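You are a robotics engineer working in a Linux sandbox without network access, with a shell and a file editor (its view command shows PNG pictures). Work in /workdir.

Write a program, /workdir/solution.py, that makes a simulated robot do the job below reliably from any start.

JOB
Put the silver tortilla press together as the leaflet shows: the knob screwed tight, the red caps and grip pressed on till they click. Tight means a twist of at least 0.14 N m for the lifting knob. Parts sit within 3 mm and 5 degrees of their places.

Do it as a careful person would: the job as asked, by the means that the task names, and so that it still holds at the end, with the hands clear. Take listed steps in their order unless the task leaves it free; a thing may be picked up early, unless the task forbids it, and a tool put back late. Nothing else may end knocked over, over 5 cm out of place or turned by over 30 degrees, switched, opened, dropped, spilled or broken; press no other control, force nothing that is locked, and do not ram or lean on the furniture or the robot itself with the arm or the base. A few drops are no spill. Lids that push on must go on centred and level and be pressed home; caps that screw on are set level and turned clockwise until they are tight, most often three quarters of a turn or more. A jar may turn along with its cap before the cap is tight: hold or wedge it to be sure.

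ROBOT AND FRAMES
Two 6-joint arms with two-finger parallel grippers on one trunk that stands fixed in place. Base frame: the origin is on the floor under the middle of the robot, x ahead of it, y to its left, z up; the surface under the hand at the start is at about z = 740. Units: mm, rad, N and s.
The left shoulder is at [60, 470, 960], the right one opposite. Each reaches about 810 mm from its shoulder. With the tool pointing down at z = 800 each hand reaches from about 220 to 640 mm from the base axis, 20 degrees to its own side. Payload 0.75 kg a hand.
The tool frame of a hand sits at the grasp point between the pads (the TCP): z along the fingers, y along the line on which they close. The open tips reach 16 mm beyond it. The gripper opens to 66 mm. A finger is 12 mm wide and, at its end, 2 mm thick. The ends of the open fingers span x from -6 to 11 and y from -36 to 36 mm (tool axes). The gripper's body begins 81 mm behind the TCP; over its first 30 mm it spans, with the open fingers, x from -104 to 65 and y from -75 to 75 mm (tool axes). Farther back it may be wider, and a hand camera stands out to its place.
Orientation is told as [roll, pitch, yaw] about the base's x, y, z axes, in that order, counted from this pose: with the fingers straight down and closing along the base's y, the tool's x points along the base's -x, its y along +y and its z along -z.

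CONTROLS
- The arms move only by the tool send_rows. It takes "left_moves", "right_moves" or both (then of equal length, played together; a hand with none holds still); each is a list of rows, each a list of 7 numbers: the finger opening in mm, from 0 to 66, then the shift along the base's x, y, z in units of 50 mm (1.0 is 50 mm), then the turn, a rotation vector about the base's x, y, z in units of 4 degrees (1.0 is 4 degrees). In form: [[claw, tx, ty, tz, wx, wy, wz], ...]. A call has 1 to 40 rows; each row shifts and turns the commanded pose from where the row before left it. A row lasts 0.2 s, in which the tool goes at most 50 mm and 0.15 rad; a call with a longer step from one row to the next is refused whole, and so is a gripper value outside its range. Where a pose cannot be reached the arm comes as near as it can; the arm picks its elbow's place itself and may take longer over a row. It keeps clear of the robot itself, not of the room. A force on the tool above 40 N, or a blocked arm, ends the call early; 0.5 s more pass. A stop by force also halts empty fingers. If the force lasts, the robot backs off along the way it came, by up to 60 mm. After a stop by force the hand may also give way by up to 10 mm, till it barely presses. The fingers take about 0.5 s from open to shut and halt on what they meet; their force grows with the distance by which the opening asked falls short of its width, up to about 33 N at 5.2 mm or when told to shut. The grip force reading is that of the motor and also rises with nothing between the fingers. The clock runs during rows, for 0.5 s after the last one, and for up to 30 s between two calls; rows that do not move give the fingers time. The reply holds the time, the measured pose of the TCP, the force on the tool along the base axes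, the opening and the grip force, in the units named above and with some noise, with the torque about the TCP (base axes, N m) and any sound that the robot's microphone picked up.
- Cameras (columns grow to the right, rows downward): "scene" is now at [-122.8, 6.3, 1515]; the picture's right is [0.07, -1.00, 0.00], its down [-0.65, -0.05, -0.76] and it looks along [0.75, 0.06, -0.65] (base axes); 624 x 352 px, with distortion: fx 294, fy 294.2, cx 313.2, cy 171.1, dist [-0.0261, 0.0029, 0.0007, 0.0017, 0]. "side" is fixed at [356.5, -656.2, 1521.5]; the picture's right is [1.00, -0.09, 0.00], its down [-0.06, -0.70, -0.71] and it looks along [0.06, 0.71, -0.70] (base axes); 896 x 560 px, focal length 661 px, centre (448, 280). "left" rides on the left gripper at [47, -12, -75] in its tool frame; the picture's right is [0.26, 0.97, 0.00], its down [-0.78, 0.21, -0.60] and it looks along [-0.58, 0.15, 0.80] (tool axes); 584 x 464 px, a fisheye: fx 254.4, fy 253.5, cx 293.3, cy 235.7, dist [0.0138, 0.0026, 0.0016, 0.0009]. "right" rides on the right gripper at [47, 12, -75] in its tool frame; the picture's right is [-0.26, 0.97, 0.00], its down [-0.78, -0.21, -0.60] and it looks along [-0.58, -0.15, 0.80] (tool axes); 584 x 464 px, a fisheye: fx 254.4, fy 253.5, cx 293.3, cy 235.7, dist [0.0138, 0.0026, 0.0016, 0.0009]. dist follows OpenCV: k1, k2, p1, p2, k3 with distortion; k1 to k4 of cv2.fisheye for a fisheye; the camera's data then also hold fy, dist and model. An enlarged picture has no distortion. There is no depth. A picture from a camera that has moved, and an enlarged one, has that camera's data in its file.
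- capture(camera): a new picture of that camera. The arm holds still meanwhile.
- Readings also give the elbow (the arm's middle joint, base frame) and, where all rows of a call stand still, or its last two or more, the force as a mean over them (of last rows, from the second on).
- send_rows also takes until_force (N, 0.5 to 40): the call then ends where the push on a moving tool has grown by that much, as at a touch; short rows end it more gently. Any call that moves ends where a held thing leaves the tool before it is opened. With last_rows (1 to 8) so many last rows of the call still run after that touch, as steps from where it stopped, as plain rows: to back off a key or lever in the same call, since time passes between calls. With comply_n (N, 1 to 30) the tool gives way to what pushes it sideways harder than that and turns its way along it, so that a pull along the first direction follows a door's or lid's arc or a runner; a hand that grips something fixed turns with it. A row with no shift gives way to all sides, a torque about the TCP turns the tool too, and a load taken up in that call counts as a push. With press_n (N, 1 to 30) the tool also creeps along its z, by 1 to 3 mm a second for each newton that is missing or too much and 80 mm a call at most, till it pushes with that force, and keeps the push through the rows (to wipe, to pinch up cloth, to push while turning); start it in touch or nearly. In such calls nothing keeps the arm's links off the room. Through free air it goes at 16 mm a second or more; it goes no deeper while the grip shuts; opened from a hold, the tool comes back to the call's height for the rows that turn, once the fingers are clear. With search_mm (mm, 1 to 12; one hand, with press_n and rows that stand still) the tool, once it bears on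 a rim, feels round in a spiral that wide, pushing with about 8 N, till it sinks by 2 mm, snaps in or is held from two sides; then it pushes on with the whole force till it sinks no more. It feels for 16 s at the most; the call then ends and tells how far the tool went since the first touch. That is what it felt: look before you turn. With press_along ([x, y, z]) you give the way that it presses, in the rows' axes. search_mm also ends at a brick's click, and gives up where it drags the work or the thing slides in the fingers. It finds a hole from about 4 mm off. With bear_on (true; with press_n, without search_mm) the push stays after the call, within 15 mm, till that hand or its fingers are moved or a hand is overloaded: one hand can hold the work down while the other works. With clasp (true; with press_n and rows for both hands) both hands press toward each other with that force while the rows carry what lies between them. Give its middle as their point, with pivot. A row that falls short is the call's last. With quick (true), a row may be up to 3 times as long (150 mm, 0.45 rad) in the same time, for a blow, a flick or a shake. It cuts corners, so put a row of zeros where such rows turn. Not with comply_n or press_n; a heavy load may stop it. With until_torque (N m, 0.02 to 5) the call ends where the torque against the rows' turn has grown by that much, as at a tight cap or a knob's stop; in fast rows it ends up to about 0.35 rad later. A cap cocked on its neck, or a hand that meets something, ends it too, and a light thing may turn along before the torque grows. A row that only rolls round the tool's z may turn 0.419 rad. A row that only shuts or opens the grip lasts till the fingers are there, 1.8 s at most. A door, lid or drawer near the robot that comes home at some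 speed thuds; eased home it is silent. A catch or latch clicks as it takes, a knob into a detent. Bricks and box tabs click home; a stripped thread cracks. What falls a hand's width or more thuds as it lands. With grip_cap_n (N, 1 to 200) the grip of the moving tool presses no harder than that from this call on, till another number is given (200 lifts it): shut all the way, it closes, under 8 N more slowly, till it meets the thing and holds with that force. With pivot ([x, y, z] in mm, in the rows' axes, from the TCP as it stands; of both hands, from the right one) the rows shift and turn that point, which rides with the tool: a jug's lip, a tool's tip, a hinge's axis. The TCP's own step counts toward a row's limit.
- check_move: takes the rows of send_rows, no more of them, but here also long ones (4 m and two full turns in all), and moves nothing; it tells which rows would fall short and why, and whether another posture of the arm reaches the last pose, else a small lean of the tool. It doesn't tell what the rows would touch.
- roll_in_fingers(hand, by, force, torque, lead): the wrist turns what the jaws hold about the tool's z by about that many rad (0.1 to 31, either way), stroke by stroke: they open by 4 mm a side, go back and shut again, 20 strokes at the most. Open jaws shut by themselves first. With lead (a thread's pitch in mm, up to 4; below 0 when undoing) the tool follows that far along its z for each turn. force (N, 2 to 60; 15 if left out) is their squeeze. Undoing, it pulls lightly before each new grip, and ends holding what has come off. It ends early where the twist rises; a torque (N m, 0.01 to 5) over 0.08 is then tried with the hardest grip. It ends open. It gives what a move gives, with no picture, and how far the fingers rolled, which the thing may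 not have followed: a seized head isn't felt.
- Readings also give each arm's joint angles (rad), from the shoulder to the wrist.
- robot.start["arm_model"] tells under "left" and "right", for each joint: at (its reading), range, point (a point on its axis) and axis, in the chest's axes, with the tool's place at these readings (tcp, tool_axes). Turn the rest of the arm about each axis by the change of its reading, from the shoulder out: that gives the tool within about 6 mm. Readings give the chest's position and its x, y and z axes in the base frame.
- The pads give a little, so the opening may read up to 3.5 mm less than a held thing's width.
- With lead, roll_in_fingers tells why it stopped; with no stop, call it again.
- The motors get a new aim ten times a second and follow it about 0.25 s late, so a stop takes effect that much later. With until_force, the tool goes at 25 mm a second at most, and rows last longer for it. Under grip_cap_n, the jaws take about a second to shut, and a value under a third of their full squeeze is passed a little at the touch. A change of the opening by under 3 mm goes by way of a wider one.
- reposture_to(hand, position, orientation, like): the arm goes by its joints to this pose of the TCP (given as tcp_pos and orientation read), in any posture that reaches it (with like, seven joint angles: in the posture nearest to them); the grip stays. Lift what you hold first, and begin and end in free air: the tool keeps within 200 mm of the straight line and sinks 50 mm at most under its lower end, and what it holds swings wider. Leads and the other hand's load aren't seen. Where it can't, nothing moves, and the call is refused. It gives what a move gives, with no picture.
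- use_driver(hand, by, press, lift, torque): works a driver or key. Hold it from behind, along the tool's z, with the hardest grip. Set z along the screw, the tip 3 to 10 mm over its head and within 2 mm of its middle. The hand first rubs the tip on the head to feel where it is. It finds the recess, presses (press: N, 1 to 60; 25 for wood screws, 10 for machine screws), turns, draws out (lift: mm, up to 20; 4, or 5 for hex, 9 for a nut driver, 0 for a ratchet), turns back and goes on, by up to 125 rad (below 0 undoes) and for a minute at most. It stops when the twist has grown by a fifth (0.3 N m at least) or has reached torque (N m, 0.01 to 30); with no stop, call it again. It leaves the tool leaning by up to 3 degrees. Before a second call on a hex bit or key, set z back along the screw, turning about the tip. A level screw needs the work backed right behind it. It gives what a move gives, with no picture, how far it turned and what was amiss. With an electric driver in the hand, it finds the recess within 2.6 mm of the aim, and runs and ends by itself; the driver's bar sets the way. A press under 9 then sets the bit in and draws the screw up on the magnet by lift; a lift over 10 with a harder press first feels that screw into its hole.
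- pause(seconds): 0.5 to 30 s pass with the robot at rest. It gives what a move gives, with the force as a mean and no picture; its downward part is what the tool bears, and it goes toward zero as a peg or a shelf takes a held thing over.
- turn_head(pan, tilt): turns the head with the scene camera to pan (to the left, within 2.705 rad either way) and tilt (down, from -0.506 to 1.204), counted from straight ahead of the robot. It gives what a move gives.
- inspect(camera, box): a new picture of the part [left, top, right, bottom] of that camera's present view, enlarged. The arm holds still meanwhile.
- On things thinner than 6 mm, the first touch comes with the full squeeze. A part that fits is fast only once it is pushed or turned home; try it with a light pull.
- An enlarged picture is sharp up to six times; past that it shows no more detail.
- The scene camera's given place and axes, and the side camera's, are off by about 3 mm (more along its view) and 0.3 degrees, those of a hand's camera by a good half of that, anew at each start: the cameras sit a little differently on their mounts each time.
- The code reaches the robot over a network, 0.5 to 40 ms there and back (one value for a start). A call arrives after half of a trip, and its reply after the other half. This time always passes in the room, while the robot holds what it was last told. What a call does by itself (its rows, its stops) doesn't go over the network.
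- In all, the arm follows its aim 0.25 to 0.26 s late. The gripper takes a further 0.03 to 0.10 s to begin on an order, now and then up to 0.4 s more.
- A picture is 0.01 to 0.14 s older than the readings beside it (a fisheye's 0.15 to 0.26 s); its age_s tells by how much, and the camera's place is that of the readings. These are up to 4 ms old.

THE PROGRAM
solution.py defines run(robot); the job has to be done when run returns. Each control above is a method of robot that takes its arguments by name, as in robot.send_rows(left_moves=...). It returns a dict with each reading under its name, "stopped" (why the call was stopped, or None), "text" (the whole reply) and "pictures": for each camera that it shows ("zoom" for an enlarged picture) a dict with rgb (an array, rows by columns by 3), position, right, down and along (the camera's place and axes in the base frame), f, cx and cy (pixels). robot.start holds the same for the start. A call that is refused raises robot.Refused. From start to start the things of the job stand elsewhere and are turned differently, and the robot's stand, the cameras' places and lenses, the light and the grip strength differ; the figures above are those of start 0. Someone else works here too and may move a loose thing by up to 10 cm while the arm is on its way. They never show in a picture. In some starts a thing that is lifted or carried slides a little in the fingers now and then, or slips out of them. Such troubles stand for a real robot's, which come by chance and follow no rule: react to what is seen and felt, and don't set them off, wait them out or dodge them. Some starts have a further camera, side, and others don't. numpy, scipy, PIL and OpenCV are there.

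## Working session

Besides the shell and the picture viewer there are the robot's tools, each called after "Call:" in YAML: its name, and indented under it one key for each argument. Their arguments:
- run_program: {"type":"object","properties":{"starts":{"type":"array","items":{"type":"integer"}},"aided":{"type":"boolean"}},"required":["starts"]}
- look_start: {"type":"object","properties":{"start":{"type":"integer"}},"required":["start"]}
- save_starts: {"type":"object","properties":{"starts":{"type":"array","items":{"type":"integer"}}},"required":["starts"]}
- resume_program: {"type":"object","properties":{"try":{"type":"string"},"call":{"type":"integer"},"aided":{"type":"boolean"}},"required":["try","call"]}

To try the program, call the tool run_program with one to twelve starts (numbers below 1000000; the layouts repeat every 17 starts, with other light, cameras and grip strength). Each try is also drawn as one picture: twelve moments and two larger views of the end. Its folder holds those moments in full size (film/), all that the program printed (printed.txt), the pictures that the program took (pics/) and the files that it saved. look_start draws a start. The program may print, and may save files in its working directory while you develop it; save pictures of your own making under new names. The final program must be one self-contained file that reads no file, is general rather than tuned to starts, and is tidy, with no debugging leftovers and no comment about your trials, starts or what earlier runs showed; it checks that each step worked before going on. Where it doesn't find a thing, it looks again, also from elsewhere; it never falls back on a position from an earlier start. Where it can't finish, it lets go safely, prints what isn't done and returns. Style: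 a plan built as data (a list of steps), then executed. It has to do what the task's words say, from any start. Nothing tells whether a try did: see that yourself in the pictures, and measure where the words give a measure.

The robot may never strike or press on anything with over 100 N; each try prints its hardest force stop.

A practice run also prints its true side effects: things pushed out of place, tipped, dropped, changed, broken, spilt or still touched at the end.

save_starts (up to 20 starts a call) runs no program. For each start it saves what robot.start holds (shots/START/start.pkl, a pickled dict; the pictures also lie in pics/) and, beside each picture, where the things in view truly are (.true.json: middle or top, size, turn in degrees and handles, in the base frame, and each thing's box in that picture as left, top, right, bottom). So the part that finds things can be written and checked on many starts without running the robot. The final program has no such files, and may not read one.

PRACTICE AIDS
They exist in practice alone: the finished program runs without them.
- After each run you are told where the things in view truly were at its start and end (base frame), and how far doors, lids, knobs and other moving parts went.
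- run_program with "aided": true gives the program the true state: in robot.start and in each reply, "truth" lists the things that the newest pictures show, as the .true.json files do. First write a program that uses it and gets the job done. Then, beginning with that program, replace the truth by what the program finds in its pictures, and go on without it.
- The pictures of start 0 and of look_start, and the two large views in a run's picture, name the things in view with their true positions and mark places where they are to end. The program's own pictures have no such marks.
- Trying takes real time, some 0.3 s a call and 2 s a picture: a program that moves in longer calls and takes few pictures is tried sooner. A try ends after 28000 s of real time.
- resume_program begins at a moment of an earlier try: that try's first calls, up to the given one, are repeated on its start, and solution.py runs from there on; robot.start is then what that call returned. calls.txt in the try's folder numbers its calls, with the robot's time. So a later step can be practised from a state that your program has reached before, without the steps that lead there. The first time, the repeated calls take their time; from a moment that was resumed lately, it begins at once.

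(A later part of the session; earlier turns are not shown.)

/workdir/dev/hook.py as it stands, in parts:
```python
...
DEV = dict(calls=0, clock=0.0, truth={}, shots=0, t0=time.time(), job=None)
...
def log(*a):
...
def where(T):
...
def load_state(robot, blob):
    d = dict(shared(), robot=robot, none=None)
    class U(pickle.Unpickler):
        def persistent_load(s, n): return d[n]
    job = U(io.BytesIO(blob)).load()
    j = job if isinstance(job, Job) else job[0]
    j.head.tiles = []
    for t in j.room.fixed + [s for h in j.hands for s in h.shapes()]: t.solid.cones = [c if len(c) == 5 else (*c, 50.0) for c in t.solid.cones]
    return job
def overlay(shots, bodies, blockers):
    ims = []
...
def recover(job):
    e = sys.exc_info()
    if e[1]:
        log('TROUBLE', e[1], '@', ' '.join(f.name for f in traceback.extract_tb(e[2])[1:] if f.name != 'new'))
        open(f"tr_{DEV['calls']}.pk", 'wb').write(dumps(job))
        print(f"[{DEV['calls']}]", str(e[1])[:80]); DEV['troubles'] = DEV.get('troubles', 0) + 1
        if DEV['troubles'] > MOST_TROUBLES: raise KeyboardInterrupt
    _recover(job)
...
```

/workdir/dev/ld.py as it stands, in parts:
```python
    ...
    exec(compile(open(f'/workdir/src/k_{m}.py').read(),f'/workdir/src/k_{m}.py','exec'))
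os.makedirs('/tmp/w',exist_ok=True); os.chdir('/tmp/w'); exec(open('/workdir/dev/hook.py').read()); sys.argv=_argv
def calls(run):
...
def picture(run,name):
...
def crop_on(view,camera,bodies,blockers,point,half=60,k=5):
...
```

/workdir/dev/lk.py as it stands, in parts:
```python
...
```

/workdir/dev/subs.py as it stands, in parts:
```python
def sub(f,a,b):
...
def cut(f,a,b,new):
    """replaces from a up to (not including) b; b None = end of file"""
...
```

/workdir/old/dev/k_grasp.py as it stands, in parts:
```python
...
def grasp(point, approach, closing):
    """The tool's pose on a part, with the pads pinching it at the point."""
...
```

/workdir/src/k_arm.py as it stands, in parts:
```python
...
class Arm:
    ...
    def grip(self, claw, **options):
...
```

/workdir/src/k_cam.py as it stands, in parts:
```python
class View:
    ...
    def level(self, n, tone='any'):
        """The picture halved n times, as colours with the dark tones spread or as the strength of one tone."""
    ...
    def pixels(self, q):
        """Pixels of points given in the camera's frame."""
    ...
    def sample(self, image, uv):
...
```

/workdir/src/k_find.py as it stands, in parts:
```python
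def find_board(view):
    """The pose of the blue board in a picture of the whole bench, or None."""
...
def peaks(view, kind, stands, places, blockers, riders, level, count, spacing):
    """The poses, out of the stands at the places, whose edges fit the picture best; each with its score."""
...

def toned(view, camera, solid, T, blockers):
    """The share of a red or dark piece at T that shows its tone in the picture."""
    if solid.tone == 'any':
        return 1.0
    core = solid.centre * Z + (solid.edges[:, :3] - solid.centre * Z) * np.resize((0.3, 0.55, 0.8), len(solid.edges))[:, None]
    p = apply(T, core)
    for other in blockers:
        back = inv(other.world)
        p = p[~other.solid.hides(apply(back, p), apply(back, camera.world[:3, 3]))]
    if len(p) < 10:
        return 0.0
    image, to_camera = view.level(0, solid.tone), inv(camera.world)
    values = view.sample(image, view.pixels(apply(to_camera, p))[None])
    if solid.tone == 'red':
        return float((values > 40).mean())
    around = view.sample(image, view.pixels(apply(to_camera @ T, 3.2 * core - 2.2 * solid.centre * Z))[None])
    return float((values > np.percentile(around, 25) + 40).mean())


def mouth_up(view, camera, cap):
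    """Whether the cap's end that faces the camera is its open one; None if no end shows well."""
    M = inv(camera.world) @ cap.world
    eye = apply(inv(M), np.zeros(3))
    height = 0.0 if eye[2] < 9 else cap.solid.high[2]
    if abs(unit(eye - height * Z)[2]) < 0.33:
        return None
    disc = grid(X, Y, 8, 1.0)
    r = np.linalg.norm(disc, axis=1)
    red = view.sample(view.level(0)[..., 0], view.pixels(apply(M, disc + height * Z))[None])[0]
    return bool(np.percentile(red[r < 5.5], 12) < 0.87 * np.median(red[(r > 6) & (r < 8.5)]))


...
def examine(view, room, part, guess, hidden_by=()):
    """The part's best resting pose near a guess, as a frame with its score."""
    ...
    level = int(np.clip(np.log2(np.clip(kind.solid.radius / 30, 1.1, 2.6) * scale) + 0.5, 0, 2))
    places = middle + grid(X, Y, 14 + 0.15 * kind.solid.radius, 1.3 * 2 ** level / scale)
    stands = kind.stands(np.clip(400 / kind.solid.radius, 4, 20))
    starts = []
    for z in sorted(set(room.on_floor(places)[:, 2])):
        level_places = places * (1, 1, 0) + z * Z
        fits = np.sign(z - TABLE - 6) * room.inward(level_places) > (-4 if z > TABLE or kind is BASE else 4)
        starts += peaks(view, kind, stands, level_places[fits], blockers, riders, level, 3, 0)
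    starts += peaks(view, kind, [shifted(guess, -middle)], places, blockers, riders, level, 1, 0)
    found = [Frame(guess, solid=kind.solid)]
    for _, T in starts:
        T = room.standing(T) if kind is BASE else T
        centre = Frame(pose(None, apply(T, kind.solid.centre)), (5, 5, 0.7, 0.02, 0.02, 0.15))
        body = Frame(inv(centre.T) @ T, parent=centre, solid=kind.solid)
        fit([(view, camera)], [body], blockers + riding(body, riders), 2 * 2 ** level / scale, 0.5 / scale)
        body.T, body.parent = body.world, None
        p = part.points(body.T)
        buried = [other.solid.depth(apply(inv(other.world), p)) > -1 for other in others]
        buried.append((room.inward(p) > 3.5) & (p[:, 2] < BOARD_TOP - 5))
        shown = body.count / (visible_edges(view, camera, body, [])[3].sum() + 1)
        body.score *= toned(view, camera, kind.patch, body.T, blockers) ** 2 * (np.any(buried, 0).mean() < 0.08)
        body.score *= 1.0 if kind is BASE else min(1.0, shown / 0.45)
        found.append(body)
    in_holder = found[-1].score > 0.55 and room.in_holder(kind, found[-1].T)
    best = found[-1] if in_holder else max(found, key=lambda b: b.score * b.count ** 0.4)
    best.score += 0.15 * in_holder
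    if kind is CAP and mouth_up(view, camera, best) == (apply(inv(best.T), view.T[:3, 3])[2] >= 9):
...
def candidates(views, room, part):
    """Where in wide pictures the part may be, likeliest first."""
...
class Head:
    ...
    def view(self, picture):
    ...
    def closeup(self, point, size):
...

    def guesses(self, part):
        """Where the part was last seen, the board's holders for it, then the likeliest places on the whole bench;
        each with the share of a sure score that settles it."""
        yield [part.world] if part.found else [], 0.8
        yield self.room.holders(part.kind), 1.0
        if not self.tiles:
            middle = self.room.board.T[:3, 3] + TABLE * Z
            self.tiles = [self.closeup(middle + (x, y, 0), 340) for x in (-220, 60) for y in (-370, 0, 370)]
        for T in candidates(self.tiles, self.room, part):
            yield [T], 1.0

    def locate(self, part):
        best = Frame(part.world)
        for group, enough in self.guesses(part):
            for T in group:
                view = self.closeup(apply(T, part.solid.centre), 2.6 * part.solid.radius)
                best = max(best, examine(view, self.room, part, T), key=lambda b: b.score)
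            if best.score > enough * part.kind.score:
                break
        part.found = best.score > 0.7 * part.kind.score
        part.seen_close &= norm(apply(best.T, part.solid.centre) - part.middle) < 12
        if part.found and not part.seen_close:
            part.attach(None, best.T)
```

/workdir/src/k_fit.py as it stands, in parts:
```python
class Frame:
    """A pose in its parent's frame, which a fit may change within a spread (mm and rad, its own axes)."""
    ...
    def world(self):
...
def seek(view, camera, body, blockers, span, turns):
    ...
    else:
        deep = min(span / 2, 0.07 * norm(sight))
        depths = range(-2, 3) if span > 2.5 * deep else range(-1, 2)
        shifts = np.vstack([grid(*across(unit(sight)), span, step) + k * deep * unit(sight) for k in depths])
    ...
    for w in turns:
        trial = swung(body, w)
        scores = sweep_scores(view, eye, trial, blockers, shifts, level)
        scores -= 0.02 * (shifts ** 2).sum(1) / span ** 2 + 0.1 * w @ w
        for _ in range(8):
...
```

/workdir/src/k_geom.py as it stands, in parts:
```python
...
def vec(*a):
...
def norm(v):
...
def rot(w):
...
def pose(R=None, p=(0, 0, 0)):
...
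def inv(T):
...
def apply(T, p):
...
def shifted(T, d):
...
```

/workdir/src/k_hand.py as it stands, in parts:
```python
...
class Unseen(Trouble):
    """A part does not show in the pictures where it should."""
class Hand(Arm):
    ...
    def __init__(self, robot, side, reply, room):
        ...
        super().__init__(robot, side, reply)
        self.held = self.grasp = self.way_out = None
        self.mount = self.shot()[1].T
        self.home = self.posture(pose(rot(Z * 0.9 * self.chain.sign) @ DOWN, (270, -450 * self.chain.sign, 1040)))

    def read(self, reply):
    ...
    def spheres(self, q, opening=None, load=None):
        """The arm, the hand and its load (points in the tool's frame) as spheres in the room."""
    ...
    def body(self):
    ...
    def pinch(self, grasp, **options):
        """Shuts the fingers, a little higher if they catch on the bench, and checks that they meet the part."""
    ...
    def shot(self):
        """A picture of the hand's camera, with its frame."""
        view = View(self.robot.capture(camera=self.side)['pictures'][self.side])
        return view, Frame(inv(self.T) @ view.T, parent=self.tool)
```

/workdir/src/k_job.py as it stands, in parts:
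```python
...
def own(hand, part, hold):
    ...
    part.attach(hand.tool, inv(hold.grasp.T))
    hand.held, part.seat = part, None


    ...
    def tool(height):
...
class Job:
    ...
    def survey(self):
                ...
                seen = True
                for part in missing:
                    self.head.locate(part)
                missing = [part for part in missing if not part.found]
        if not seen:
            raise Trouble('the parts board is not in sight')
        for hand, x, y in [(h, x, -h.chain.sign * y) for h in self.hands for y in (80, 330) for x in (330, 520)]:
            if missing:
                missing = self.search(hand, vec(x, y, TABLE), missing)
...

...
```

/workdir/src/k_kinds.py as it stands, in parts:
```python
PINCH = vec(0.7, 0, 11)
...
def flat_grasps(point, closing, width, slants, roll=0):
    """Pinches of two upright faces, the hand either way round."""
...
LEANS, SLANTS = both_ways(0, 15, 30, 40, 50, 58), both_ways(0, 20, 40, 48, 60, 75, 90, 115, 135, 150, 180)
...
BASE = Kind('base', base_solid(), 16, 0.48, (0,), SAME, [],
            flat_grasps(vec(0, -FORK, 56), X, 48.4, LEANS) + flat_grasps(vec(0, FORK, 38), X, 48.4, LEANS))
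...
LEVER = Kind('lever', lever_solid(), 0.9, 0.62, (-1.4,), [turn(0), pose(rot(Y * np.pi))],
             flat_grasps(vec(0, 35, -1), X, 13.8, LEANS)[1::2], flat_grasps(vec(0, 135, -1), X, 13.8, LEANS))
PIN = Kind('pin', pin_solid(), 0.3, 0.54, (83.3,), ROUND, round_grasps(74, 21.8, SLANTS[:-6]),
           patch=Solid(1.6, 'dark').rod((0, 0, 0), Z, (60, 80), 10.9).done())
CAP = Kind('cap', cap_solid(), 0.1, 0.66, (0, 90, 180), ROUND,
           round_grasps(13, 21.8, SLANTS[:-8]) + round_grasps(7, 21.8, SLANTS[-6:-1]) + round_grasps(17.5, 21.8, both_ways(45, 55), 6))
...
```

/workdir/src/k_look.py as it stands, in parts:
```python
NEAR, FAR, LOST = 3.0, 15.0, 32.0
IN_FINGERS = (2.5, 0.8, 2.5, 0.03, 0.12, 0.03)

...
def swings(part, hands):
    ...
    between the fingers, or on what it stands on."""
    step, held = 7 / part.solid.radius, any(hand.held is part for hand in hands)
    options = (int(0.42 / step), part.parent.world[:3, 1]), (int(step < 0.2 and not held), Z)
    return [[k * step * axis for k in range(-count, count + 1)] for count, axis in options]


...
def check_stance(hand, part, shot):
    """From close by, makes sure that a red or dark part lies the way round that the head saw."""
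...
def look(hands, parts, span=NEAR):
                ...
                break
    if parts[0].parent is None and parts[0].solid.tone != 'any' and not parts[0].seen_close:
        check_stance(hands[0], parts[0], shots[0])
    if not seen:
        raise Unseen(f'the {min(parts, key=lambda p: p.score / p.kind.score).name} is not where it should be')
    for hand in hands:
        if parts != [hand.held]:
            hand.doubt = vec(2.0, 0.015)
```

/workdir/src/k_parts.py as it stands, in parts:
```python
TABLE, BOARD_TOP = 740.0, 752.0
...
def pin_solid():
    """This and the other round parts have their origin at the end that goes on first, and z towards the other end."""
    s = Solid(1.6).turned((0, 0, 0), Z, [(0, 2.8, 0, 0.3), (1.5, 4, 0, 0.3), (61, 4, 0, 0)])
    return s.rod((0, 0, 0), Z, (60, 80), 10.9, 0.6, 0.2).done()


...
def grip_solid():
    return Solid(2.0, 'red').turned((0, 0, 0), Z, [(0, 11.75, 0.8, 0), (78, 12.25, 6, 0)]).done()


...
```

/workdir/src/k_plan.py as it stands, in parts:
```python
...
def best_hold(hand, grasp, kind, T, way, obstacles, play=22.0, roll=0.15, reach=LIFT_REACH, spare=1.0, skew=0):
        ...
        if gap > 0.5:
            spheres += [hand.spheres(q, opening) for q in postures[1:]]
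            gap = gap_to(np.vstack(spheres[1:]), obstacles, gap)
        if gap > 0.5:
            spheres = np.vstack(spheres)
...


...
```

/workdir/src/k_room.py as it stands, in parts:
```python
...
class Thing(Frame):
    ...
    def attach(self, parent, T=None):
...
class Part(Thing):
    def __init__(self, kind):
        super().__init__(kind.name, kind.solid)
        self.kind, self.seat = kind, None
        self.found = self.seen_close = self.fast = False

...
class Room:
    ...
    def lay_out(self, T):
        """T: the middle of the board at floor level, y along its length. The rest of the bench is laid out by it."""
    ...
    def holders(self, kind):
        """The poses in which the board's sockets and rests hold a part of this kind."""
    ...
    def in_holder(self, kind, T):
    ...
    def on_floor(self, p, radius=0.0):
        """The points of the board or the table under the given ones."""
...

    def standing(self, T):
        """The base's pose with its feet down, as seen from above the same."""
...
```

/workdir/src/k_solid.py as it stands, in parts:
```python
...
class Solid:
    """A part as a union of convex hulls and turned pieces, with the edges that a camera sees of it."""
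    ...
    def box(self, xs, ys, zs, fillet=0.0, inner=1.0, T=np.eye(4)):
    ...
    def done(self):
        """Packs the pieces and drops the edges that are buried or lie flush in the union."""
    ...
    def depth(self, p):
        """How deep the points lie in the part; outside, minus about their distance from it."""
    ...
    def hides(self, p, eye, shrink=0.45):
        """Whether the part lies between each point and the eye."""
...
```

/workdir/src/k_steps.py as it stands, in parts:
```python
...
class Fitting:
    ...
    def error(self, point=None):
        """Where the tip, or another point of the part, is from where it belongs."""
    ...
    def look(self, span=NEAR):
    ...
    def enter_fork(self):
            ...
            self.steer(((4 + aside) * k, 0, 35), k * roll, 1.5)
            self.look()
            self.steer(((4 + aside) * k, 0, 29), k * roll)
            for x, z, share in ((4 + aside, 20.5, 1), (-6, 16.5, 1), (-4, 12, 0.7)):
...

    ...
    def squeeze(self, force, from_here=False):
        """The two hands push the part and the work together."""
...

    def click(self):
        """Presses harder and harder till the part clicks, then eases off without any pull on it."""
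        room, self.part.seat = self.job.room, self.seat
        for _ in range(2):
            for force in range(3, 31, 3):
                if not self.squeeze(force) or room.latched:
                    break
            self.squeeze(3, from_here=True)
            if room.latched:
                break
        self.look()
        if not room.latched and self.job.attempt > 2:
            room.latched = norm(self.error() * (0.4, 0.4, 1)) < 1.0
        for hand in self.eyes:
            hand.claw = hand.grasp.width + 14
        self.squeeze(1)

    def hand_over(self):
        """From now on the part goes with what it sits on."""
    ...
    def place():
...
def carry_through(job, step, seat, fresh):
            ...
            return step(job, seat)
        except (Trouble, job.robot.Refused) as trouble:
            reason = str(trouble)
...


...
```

View /workdir/pics/a.png

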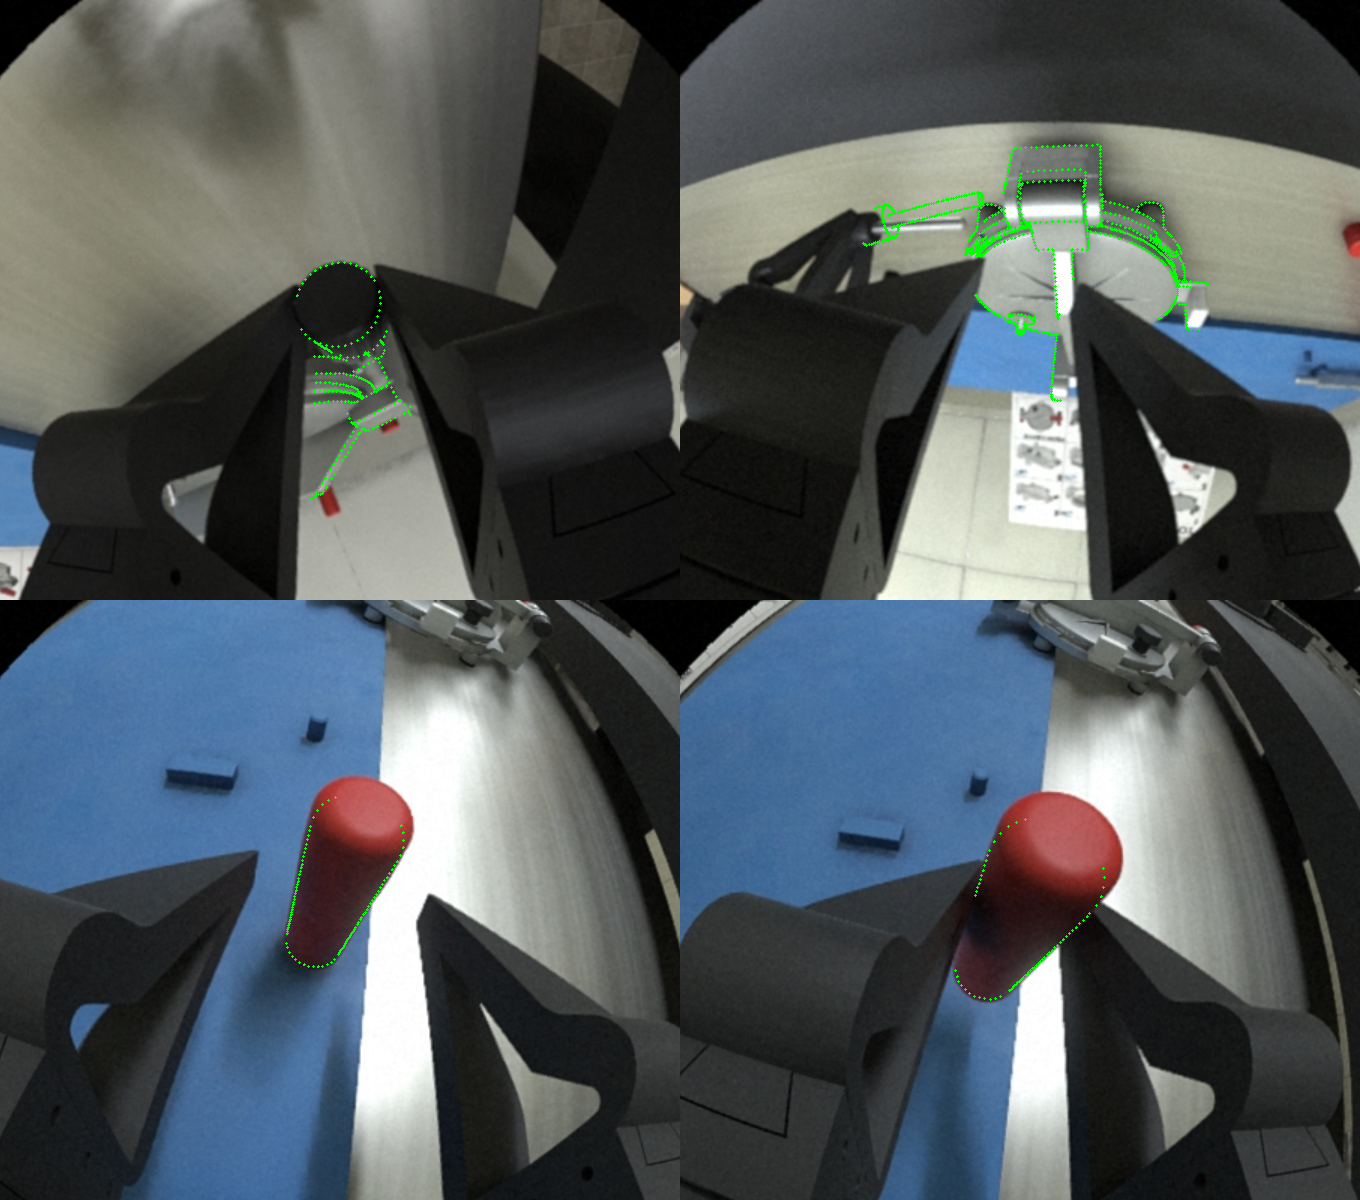

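```bash
cd /workdir && cat src/k_solid.py;  cat /tmp/f1.txt /tmp/f2.txt | grep -E '^==|!!!' | cut -c1-50
```

```text
def across(a):
    u = unit(np.cross(a, X if abs(a[0]) < 0.8 else Y))
    return u, np.cross(a, u)


class Solid:
    """A part as a union of convex hulls and turned pieces, with the edges that a camera sees of it."""

    def __init__(self, step, tone='any'):
        self.step, self.tone = step, tone
        self.hulls, self.rods, self.cones, self.rows, self.corners = [], [], [], [], []

    def _edge(self, p, t, n1, n2, fillet, inner):
        """inner: weight of the edge where it is not on the outline."""
        tail = np.tile([fillet, inner], (len(p), 1))
        self.rows.append(np.hstack([p] + [np.broadcast_to(a, p.shape) for a in (t, n1, n2)] + [tail]))

    def hull(self, points, fillet=0.0, inner=1.0):
        h = ConvexHull(points)
        eq = h.equations
        self.corners += list(h.points)
        self.hulls.append(eq[np.sort(np.unique(eq.round(3) + 0.0, axis=0, return_index=True)[1])])
        seen = {}
        for i, around in enumerate(h.neighbors):
            for j in around:
                if eq[i, :3] @ eq[j, :3] < 0.995:
                    pair = sorted((eq[i, :3], eq[j, :3]), key=lambda n: n @ (1.0, 0.37, 0.11))
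                    seen[tuple(sorted(set(h.simplices[i]) & set(h.simplices[j])))] = pair
        for (a, b), (n1, n2) in sorted(seen.items()):
            a, b = h.points[a], h.points[b]
            n = int(norm(b - a) / self.step + 0.63)
            if n:
                self._edge(a + np.outer((np.arange(n) + 0.5) / n, b - a), unit(b - a), n1, n2, fillet, inner)
        return self

    def box(self, xs, ys, zs, fillet=0.0, inner=1.0, T=np.eye(4)):
        return self.hull(apply(T, [(x, y, z) for x in xs for y in ys for z in zs]), fillet, inner)

    def prism(self, xs, outline, fillet=0.0, inner=1.0, T=np.eye(4)):
        return self.hull(apply(T, [(x, y, z) for x in xs for y, z in outline]), fillet, inner)

    def _circle(self, axis, r):
        u, v = across(axis)
        n = max(14, int(2 * np.pi * r / self.step + 0.37))
        a = (np.arange(n)[:, None] + 0.31) * 2 * np.pi / n
        return np.cos(a) * u + np.sin(a) * v, np.cos(a) * v - np.sin(a) * u

    def turned(self, origin, axis, profile):
        """profile: (height, radius, fillet, inner) of each corner, in rising height."""
        origin = np.array(origin, float)
        line = [(profile[0][0], 0.0)] + [c[:2] for c in profile] + [(profile[-1][0], 0.0)]
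        normals = [unit([a[1] - b[1], b[0] - a[0]]) for a, b in zip(line, line[1:])]
        for i, (h, r, fillet, inner) in enumerate(profile):
            out, along = self._circle(axis, r)
            n1, n2 = (n[0] * axis + n[1] * out for n in normals[i:i + 2])
            self._edge(origin + h * axis + r * out, along, n1, n2, fillet, inner)
        for a, b in zip(profile, profile[1:]):
            if b[0] > a[0]:
                self.rods.append([*origin, *axis, a[0], b[0], min(a[1], b[1]) - 0.25 * max(a[2], b[2])])
                self.cones.append((origin, axis, a, b, self.step))
        return self

    def rod(self, origin, axis, heights, r, fillet=0.0, inner=1.0):
        return self.turned(origin, axis, [(h, r, fillet, inner) for h in heights])

    def ring(self, centre, normal, r, inner=1.0):
        """A circle drawn on a face, such as the mouth of a hole."""
        out, along = self._circle(normal, r)
        self._edge(centre + r * out, along, normal, normal, 0.0, inner)
        return self

    def crease(self, a, b, normal):
        """A straight line where two pieces meet in a hollow."""
        self._edge(np.linspace(a, b, int(norm(b - a) / self.step) + 1), unit(b - a), normal, normal, 0.0, 1.0)
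        return self

    def done(self):
        """Packs the pieces and drops the edges that are buried or lie flush in the union."""
        most = max([len(h) for h in self.hulls] + [1])
        self.planes = np.array([np.vstack([h] + [h[:1]] * (most - len(h))) for h in self.hulls]).reshape(-1, most, 4)
        self.rods = np.array(self.rods).reshape(-1, 9)
        self.every = rows = np.vstack(self.rows)
        p, t, n1, n2 = (rows[:, i:i + 3] for i in (0, 3, 6, 9))
        mark = (n1 * n2).sum(1) > 0.9999
        probes = [p + 0.4 * n + 1.2 * np.cross(n, t) * np.sign((np.cross(n, t) * m).sum(1))[:, None]
                  for n, m in ((n1, n2), (n2, n1))]
        flush = np.any([self.depth(q - 0.8 * n) > 0 for q, n in zip(probes, (n1, n2))], 0)
        buried = self.depth(p + 0.5 * unit(n1 + n2)) > 0
        self.keep = ~buried & (mark | ~flush)
        self.edges = rows[self.keep]
        self.low, self.high = np.min([*p, *self.corners], 0), np.max([*p, *self.corners], 0)
        self.centre = (self.low + self.high) / 2
        self.radius = np.linalg.norm(p - self.centre, axis=1).max()
        return self

    def _radial(self, p):
        d = p[:, None] - self.rods[:, :3]
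        h = (d * self.rods[:, 3:6]).sum(-1)
        return h, d - h[..., None] * self.rods[:, 3:6]

    def depth(self, p):
        """How deep the points lie in the part; outside, minus about their distance from it."""
        inside = [-(np.einsum('hkc,nc->nhk', self.planes[..., :3], p) + self.planes[..., 3]).max(-1)]
        h, out = self._radial(p)
        inside.append(np.minimum(np.minimum(h - self.rods[:, 6], self.rods[:, 7] - h),
                                 self.rods[:, 8] - np.linalg.norm(out, axis=-1)))
        return np.hstack(inside).max(1)

    def hides(self, p, eye, shrink=0.45):
        """Whether the part lies between each point and the eye."""
        hidden = np.zeros(len(p), bool)
        if len(self.planes):
            flat = self.planes.reshape(-1, 4)
            a = (p @ flat[:, :3].T + flat[:, 3] + shrink).reshape(len(p), *self.planes.shape[:2])
            b = self.planes[..., :3] @ eye + self.planes[..., 3] + shrink
            t = a / (a - b + 1e-9)
            enter = np.where(a > 0, np.where(b > 0, 2.0, t), 0.0).max(-1)
            leave = np.where((a <= 0) & (b > 0), t, 1.0).min(-1)
            hidden |= (enter < leave).any(1)
        if len(self.rods):
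            h, out = self._radial(p)
            h1, out1 = self._radial(eye[None])
            d = out1 - out
            a, b = (d * d).sum(-1) + 1e-9, (d * out).sum(-1)
            root = b * b - a * ((out * out).sum(-1) - (self.rods[:, 8] - shrink) ** 2)
            span = np.sqrt(np.maximum(root, 0))
            t0, t1 = ((self.rods[:, k] + s - h) / (h1 - h + 1e-9) for k, s in ((6, shrink), (7, -shrink)))
            enter = np.maximum(np.maximum((-b - span) / a, np.minimum(t0, t1)), 0)
            leave = np.minimum(np.minimum((-b + span) / a, np.maximum(t0, t1)), 1)
            hidden |= (enter < leave).any(1)
        return hidden

    def outline(self, eye):
        """Edge points as seen from the eye, with tangents, weights and, on the outline, outward normals."""
        e = self.edges
        p, t, n1, n2, fillet = e[:, :3], e[:, 3:6], e[:, 6:9], e[:, 9:12], e[:, 12:13]
        look = unit(eye - p)
        f1, f2 = (n1 * look).sum(1), (n2 * look).sum(1)
        rim = (f1 * f2 < 0)[:, None]
        side = unit(np.cross(t, look))
        side *= np.sign((side * (n1 + n2)).sum(1))[:, None]
        core = p - fillet * (n1 + n2) / (1.0 + (n1 * n2).sum(1))[:, None]
        found = [np.hstack([core + fillet * np.where(rim, side, unit(n1 + n2)), t, side * rim,
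                            np.where(rim, 1.0, e[:, 13:]) * (np.maximum(f1, f2) > 0.08)[:, None]])]
        for origin, axis, a, b, step in self.cones:
            n = int((b[0] - a[0] - a[2] - b[2]) / step + 0.63)
            if n < 1:
                continue
            d = eye - origin
            flat = d - (d @ axis) * axis
            slope = (b[1] - a[1]) / (b[0] - a[0])
            c = (a[1] + slope * (d @ axis - a[0])) / (norm(flat) + 1e-9)
            h = a[0] + a[2] + (np.arange(n)[:, None] + 0.5) / n * (b[0] - a[0] - a[2] - b[2])
            u = unit(flat)
            w = vec(axis[1] * u[2] - axis[2] * u[1], axis[2] * u[0] - axis[0] * u[2], axis[0] * u[1] - axis[1] * u[0])
            for sign in (1, -1):
                out = c * u + sign * np.sqrt(max(1 - c * c, 0)) * w
                row = np.empty((n, 10))
                row[:, :3] = origin + h * axis + (a[1] + slope * (h - a[0])) * out
                row[:, 3:] = [*unit(axis + slope * out), *unit(out - slope * axis), abs(c) < 0.97]
                found.append(row)
        return np.vstack(found)
== 0: cpu 53 sim 785 looks 170  | R cap(358,-180,-
== 1: cpu 46 sim 760 looks 165  | L grip(363,168,3
== 2: cpu 68 sim 870 looks 188  | L grip(629,300,-
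== 3: cpu 41 sim 703 looks 145  | R cap(416,-180,1
== 4: cpu 73 sim 726 looks 152  | L grip(430,387,-
== 5: cpu 41 sim 714 looks 155  | R cap(342,-131,1
== 9: cpu 51 sim 759 looks 163  | R grip(356,129,-
== 10: cpu 44 sim 766 looks 163  | L knob(470,22,8
== 11: cpu 60 sim 715 looks 153  | R grip(363,57,4
== 12: cpu 54 sim 781 looks 167  | R knob(411,-167
== 13: cpu 61 sim 689 looks 142  | L grip(370,70,3
== 14: cpu 44 sim 743 looks 161  | R cap(423,-49,1
```

```bash
cd /workdir && cat > dev/t23.py <<'E'
exec(open('/workdir/dev/ld.py').read())
run='044_start43'
job=load_state(None,open(f'/workdir/runs/{run}/tr_543.pk','rb').read()); DEV['job']=job
room=job.room; A,B=room.parts[4:6]
for h in job.hands: h.held=None
A.attach(None); print(where(A.T),where(B.T))
room.lay_out(find_board(job.head.view(picture(run,'589_scene'))))
ims=[]
for nm,T in [('592_zoom',A.T),('593_zoom',room.holders(PIN)[0]),('594_zoom',room.holders(PIN)[1]),('650_zoom',pose(rot(Z*np.radians(-51))@rot(X*np.radians(83)),(434,256,756)))]:
    v=job.head.view(picture(run,nm)); b=examine(v,room,A,T); print(nm,b.score,b.count,where(b.T))
    ims.append(crop_on(v,Frame(v.T),[b,B],[b,B,room.sockets],apply(b.T,PIN.solid.centre),80,3))
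cv2.imwrite('/workdir/pics/a.png',np.hstack(ims))
E
python dev/t23.py
```

```text
(411,82,838 y74 t86) (451,-140,752 y-30 t1)
592_zoom 0.028499560590705447 103.0 (397,90,756 y88 t83)
593_zoom 0.6482506463748994 53.2 (515,-157,756 y165 t83)
594_zoom 1.4743789387262548e-05 69.4 (487,-150,752 y0 t0)
650_zoom 0.6721246595398992 140.60000000000002 (434,257,756 y-141 t83)
```

View /workdir/pics/a.png

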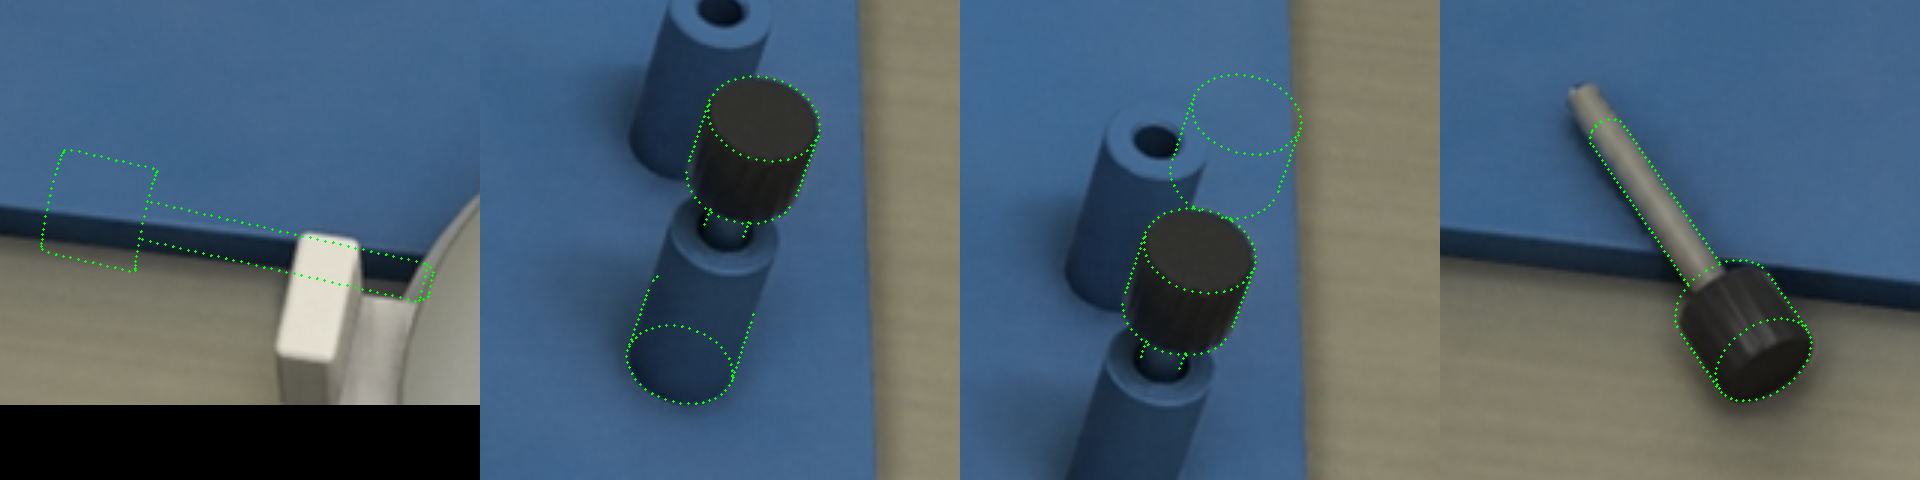

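```bash
cd /workdir && cat dev/subs.py; head -20 src/k_geom.py; cat > /tmp/p1.py <<'E'
exec(open('/workdir/dev/subs.py').read())
sub('solid',"self.rods.append([*origin, *axis, a[0], b[0], min(a[1], b[1]) - 0.25 * max(a[2], b[2])])",
 "top, radius = b[0] - 0.5 * max(b[2] - 2, 0), min(a[1], b[1]) - 0.25 * max(a[2], b[2])\n                self.rods.append([*origin, *axis, a[0], top, radius])")
sub('look','''    step, held = 7 / part.solid.radius, any(hand.held is part for hand in hands)
    options = (int(0.42 / step), part.parent.world[:3, 1]), (int(step < 0.2 and not held), Z)
    return [[k * step * axis for k in range(-count, count + 1)] for count, axis in options]''',
'''    step, held, pads = 7 / part.solid.radius, any(hand.held is part for hand in hands), part.parent.world[:3, 1]
    options = (int(0.42 / step), pads), (int(step < 0.2 and (part.kind.round or not held)), pads if held else Z)
    return [[k * step * axis for k in range(-count, count + 1)] for count, axis in options]''')
sub('fit',"+ 0.1 * w @ w","+ 0.35 * w @ w")
sub('hand',"        self.held = self.grasp = self.way_out = None\n        self.mount = self.shot()[1].T","        self.held = self.grasp = self.way_out = None\n        self.lens = np.eye(4)\n        self.mount = self.shot()[1].T")
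sub('hand',"return view, Frame(inv(self.T) @ view.T, parent=self.tool)",'''return view, Frame(self.lens @ inv(self.T) @ view.T, parent=self.tool)

    def true_lens(self):
        """A held part lies midway between the pads: as far as it seems to lie aside, the camera sits off its place."""
        aside = pose(None, -0.5 * apply(self.held.T @ self.grasp.T, PINCH)[1] * Y)
        self.lens, self.held.T, self.tool.T = aside @ self.lens, aside @ self.held.T, self.tool.T @ inv(aside)''')
sub('look','''    if not seen:
        raise''','''    if not seen:
        if parts[0].parent is None:
            parts[0].missed.append(parts[0].middle)
        raise''')
sub('look','''        if parts != [hand.held]:
            hand.doubt''','''        if hand.held in parts:
            hand.true_lens()
        if parts != [hand.held]:
            hand.doubt''')
sub('kinds',"IN_FINGERS","IN_FINGERS") if 0 else None
sub('look',"IN_FINGERS = (2.5, 0.8, 2.5,","IN_FINGERS = (2.5, 1.0, 2.5,")
sub('room',"self.kind, self.seat = kind, None\n","self.kind, self.seat, self.missed = kind, None, []\n")
sub('job',"    hand.held, part.seat = part, None\n","    hand.held, part.seat, part.missed = part, None, []\n")
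# holds: the way in
sub('plan','''            spheres += [hand.spheres(q, opening) for q in postures[1:]]
''','''            spheres += [hand.spheres(q, opening) for q in postures[1:]]
            spheres.append((spheres[0] + spheres[1]) / 2)
''')
# click
cut('steps','    def click(self):','        self.look()\n        if not room.latched and','''    def click(self):
        """Presses harder and harder till the part clicks, then eases off without any pull on it.

        Between tries the fingers pinch anew, which frees a part that sits cocked."""
        room, self.part.seat = self.job.room, self.seat
        for most in (12, 18, 24, 30):
            for force in range(3, most + 1, 3):
                if not self.squeeze(force) or room.latched:
                    break
            self.squeeze(3, from_here=True)
            if room.latched:
                break
            if self.error()[2] < 4:
                self.squeeze(1)
                for hand in self.eyes[:2 if self.part.kind is CAP else 1]:
                    hand.grip(hand.grasp.width + 6)
                    hand.pinch(hand.grasp)
''')
# survey
sub('kinds',"flat_grasps(vec(0, 135, -1), X, 13.8, LEANS))","flat_grasps(vec(0, 135, -1), X, 13.8, LEANS),\n             patch=Solid(6.0, 'grey').box((-5, 5), (30, 200), (5, 7)).done())")
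cut('find','def toned(','def mouth_up','''def toned(view, camera, solid, T, blockers):
    """The share of a red, dark or grey piece at T that shows its tone in the picture."""
    if solid.tone == 'any':
        return 1.0
    middle = solid.centre * Z
    core = middle + (solid.edges[:, :3] - middle) * np.resize((0.3, 0.55, 0.8), len(solid.edges))[:, None]
    for other in blockers:
        back = inv(other.world)
        core = core[~other.solid.hides(apply(back @ T, core), apply(back, camera.world[:3, 3]))]
    if len(core) < 10:
        return 0.0

    def values(tone, points):
        return view.sample(view.level(0, tone), view.pixels(apply(inv(camera.world) @ T, points))[None])[0]

    if solid.tone == 'red':
        return (values('red', core) > 40).mean()
    shows = values('any', core) @ (-1, 0, 1) < 28
    if solid.tone == 'dark':
        shows &= values('dark', core) > np.percentile(values('dark', 3.2 * core - 2.2 * middle), 25) + 40
    return shows.mean()


''')
sub('find','''    starts += peaks(view, kind, [shifted(guess, -middle)], places, blockers, riders, level, 1, 0)
''','''    tipped = [room.settled(kind, T) for _, T in sorted(starts, key=lambda start: -start[0])[:2] if kind is not BASE]
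    for T in [T for T in tipped if T is not None] + [guess]:
        centre = apply(T, kind.solid.centre)
        starts += peaks(view, kind, [shifted(T, -centre)], places - middle + centre, blockers, riders, level, 1, 0)
''')
sub('find','''        buried = [other.solid.depth(apply(inv(other.world), p)) > -1 for other in others]
''','''        beside = others if room.in_holder(kind, body.T) else others + [room.sockets]
        buried = [other.solid.depth(apply(inv(other.world), p)) > -1 for other in beside]
''')
cut('find','    def guesses(self, part):',None,'''    def guesses(self, part):
        """The board's holders for the part, then the likeliest places on the whole bench."""
        yield self.room.holders(part.kind)
        if not self.tiles:
            middle = self.room.board.T[:3, 3] + TABLE * Z
            self.tiles = [self.closeup(middle + (x, y, 0), 340) for x in (-220, 60) for y in (-370, 0, 370)]
        for T in candidates(self.tiles, self.room, part):
            yield [T]

    def sighting(self, part, guess):
        """The part's best pose near a guess. It counts for more where the part was, for less where a hand has missed it."""
        best = examine(self.closeup(apply(guess, part.solid.centre), 2.6 * part.solid.radius), self.room, part, guess)
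        middle = apply(best.T, part.solid.centre)
        misses = sum(norm(middle - place) < 20 + 0.2 * part.solid.radius for place in part.missed)
        best.score *= 0.75 ** misses if misses or norm(middle - part.middle) > 10 else 1.2
        return best

    def adopt(self, part, best, share):
        part.found = best.score > share * part.kind.score
        part.seen_close &= norm(apply(best.T, part.solid.centre) - part.middle) < 12
        if part.found and not part.seen_close:
            part.attach(None, best.T)

    def locate(self, parts):
        """Looks for the parts first where they were last seen, then everywhere for those that are not there."""
        sightings = {part: Frame(part.world) for part in parts}
        for part in [p for p in parts if p.middle[2] > TABLE]:
            sightings[part] = self.sighting(part, part.world)
            self.adopt(part, sightings[part], 0.8)
        for part in [p for p in parts if not p.found]:
            best = sightings[part]
            for group in self.guesses(part):
                best = max([best] + [self.sighting(part, T) for T in group], key=lambda b: b.score)
                if best.score > part.kind.score:
                    break
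            self.adopt(part, best, 0.65)
''')
sub('job','''                for part in missing:
                    self.head.locate(part)
''','''                self.head.locate(missing)
''')
sub('room','''    def standing(self, T):''','''    def settled(self, kind, T):
        """The pose in which a part at T would rest across the board's edge; None if it does not lie across it."""
        p, middle = apply(T, kind.points), apply(T, kind.solid.centre)
        floor = self.on_floor(p)[:, 2]
        if np.ptp(floor):
            arms = np.c_[(p - middle)[:, :2], np.ones(len(p))]
            lift = linprog(Z, -arms, p[:, 2] - floor, bounds=[(-0.3, 0.3), (-0.3, 0.3), (None, None)]).x
            return pose(rot(np.cross(lift, Z)), middle + lift * Z) @ shifted(T, -middle)

    def standing(self, T):''')
sub('parts',"(1.5, 4, 0, 0.3), (61, 4, 0, 0)])","(1.5, 4, 0, 0.3)] + [(h, 4, 0, 0) for h in (16, 31, 46, 61)])")
sub('parts',"[(0, 11.75, 0.8, 0), (78, 12.25, 6, 0)]","[(0, 11.75, 0.8, 0), (26, 11.92, 0, 0), (52, 12.08, 0, 0), (78, 12.25, 6, 0)]")
sub('steps',"        except (Trouble, job.robot.Refused) as trouble:","        except Exception as trouble:")
E
python /tmp/p1.py; sed -n 1,14p src/k_geom.py
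```

```text
def sub(f,a,b):
    f=f if '/' in f else f'/workdir/src/k_{f}.py'
    s=open(f).read(); assert s.count(a)==1,(f,s.count(a),a); open(f,'w').write(s.replace(a,b))
def cut(f,a,b,new):
    """replaces from a up to (not including) b; b None = end of file"""
    f=f if '/' in f else f'/workdir/src/k_{f}.py'
    s=open(f).read(); i=s.index(a); j=len(s) if b is None else s.index(b,i+1); open(f,'w').write(s[:i]+new+s[j:])
from contextlib import suppress
from functools import cache

import cv2
import numpy as np
from scipy.spatial import ConvexHull
from scipy.spatial.distance import cdist
from scipy.spatial.transform import Rotation

X, Y, Z = np.eye(3)
DOWN = np.diag([-1.0, 1.0, -1.0])


def vec(*a):
    return np.array(a, float)


def unit(v):
    v = np.asarray(v, float)
    return v / (np.linalg.norm(v, axis=-1, keepdims=True) + 1e-12)
from contextlib import suppress
from functools import cache

import cv2
import numpy as np
from scipy.spatial import ConvexHull
from scipy.spatial.distance import cdist
from scipy.spatial.transform import Rotation

X, Y, Z = np.eye(3)
DOWN = np.diag([-1.0, 1.0, -1.0])


def vec(*a):
```

```bash
cd /workdir && cat > /tmp/p2.py <<'E'
exec(open('/workdir/dev/subs.py').read())
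sub('geom',"from scipy.spatial import ConvexHull\n","from scipy.optimize import linprog\nfrom scipy.spatial import ConvexHull\n")
sub('job',"    hand.held, part.seat, part.missed = part, None, []\n","    hand.held, part.seat = part, None\n")
cut('look',"    if parts[0].parent is None and parts[0].solid.tone","        raise Unseen(","""    part = parts[0]
    if part.parent is None and part.seat is None:
        if part.solid.tone != 'any' and not part.seen_close:
            check_stance(hands[0], part, shots[0])
        part.missed = [] if seen else part.missed + [part.middle]
    if not seen:
""")
sub('/workdir/dev/hook.py',"        open(f\"tr_{DEV['calls']}.pk\"","        if not isinstance(e[1], (Trouble, job.robot.Refused)): log(traceback.format_exc())\n        open(f\"tr_{DEV['calls']}.pk\"")
sub('/workdir/dev/hook.py',"    j.head.tiles = []\n","    j.head.tiles = []\n    for p in j.room.parts: p.__dict__.setdefault('missed', [])\n    for h in j.hands: h.__dict__.setdefault('lens', np.eye(4))\n")
E
python /tmp/p2.py; tail -28 src/k_look.py; python dev/t23.py; python dev/lk.py 37/367_32 34/878_15 34/884_32 37/459_32 2>&1 | tail -16;  cat /tmp/f1.txt /tmp/f2.txt | grep -E '^==|!!!' | cut -c1-50 | grep -c ==;  grep '!!!' /tmp/f1.txt /tmp/f2.txt
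```

```text
def look(hands, parts, span=NEAR):
    """Takes pictures with the hands' cameras and learns from them where the fingers and the parts truly are."""
    reply = hands[0].robot.pause(seconds=0.5)
    for hand in hands:
        hand.read(reply)
        if hand.held is not None and not hand.feels():
            raise Trouble(f'the {hand.held.name} is no longer in the fingers')
    shots, floor, seen = [hand.shot() for hand in hands], 0.6, False
    for s, enough in ((NEAR, 0.75), (FAR, 0.6), (LOST, 0.6)):
        if s >= span:
            quality = align(shots, hands, parts, s, floor)
            if quality >= floor:
                floor, seen = quality + 0.1, True
            if floor >= enough + 0.1:
                break
    part = parts[0]
    if part.parent is None and part.seat is None:
        if part.solid.tone != 'any' and not part.seen_close:
            check_stance(hands[0], part, shots[0])
        part.missed = [] if seen else part.missed + [part.middle]
    if not seen:
        raise Unseen(f'the {min(parts, key=lambda p: p.score / p.kind.score).name} is not where it should be')
    for hand in hands:
        if hand.held in parts:
            hand.true_lens()
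        if parts != [hand.held]:
            hand.doubt = vec(2.0, 0.015)
(411,82,838 y74 t86) (451,-140,752 y-30 t1)
592_zoom 0.02842790910729969 124.3 (398,188,756 y-87 t93)
593_zoom 0.0 0.0 (451,-141,752 y0 t0)
594_zoom 0.0 0.0 (511,-141,752 y0 t0)
650_zoom 0.7100661262435649 149.7 (440,263,760 y-137 t97)
  pin 0.61/50 (-6 -1 4);  base 0.53/49 (4 20 1);  upper 0.59/70 (20 14 -5);  lower 0.44/28 (-14 15 8);  base 0.52/288 (-9 0 4);  upper 0.57/244 (-8 0 6);  lower 0.69/116 (-9 -1 12);  pin 0.29/127 (18 -10 12);
  ['base0.39/59', 'upper0.45/87', 'lower0.60/26', 'pin0.43/69', 'base0.58/271', 'upper0.55/248', 'lower0.56/103', 'pin0.17/131'] ['(-0.3 -4.9 -1.8 2.3 -0.3 3.1)', '(2.8 0.4 0.3 -1.7 1.8 -0.6)', '(-1.2 -0.3 -2.8 -0.6 11.5 -1.0)']
37/367_32 0.4815341888408062
  grip 0.60/107 (-0 1 5);
  ['grip0.56/107'] ['(-2.6 0.0 1.7 0.0 -0.2 0.1)', '(0.1 0.4 1.7 0.0 0.2 0.0)']
34/878_15 0.7255376934862344
  grip 0.65/82 (3 0 8);
  ['grip0.63/82'] ['(0.0 0.0 0.0 0.0 0.0 0.0)', '(4.8 0.8 -6.8 1.4 1.3 2.5)']
34/884_32 0.8086559987432577
  cap 0.52/41 (-7 1 4);
  ['cap0.65/46'] ['(0.0 0.0 0.0 0.0 0.0 0.0)', '(-0.3 2.8 -3.1 -0.3 -1.6 0.4)']
37/459_32 0.9297694240007444
17
```

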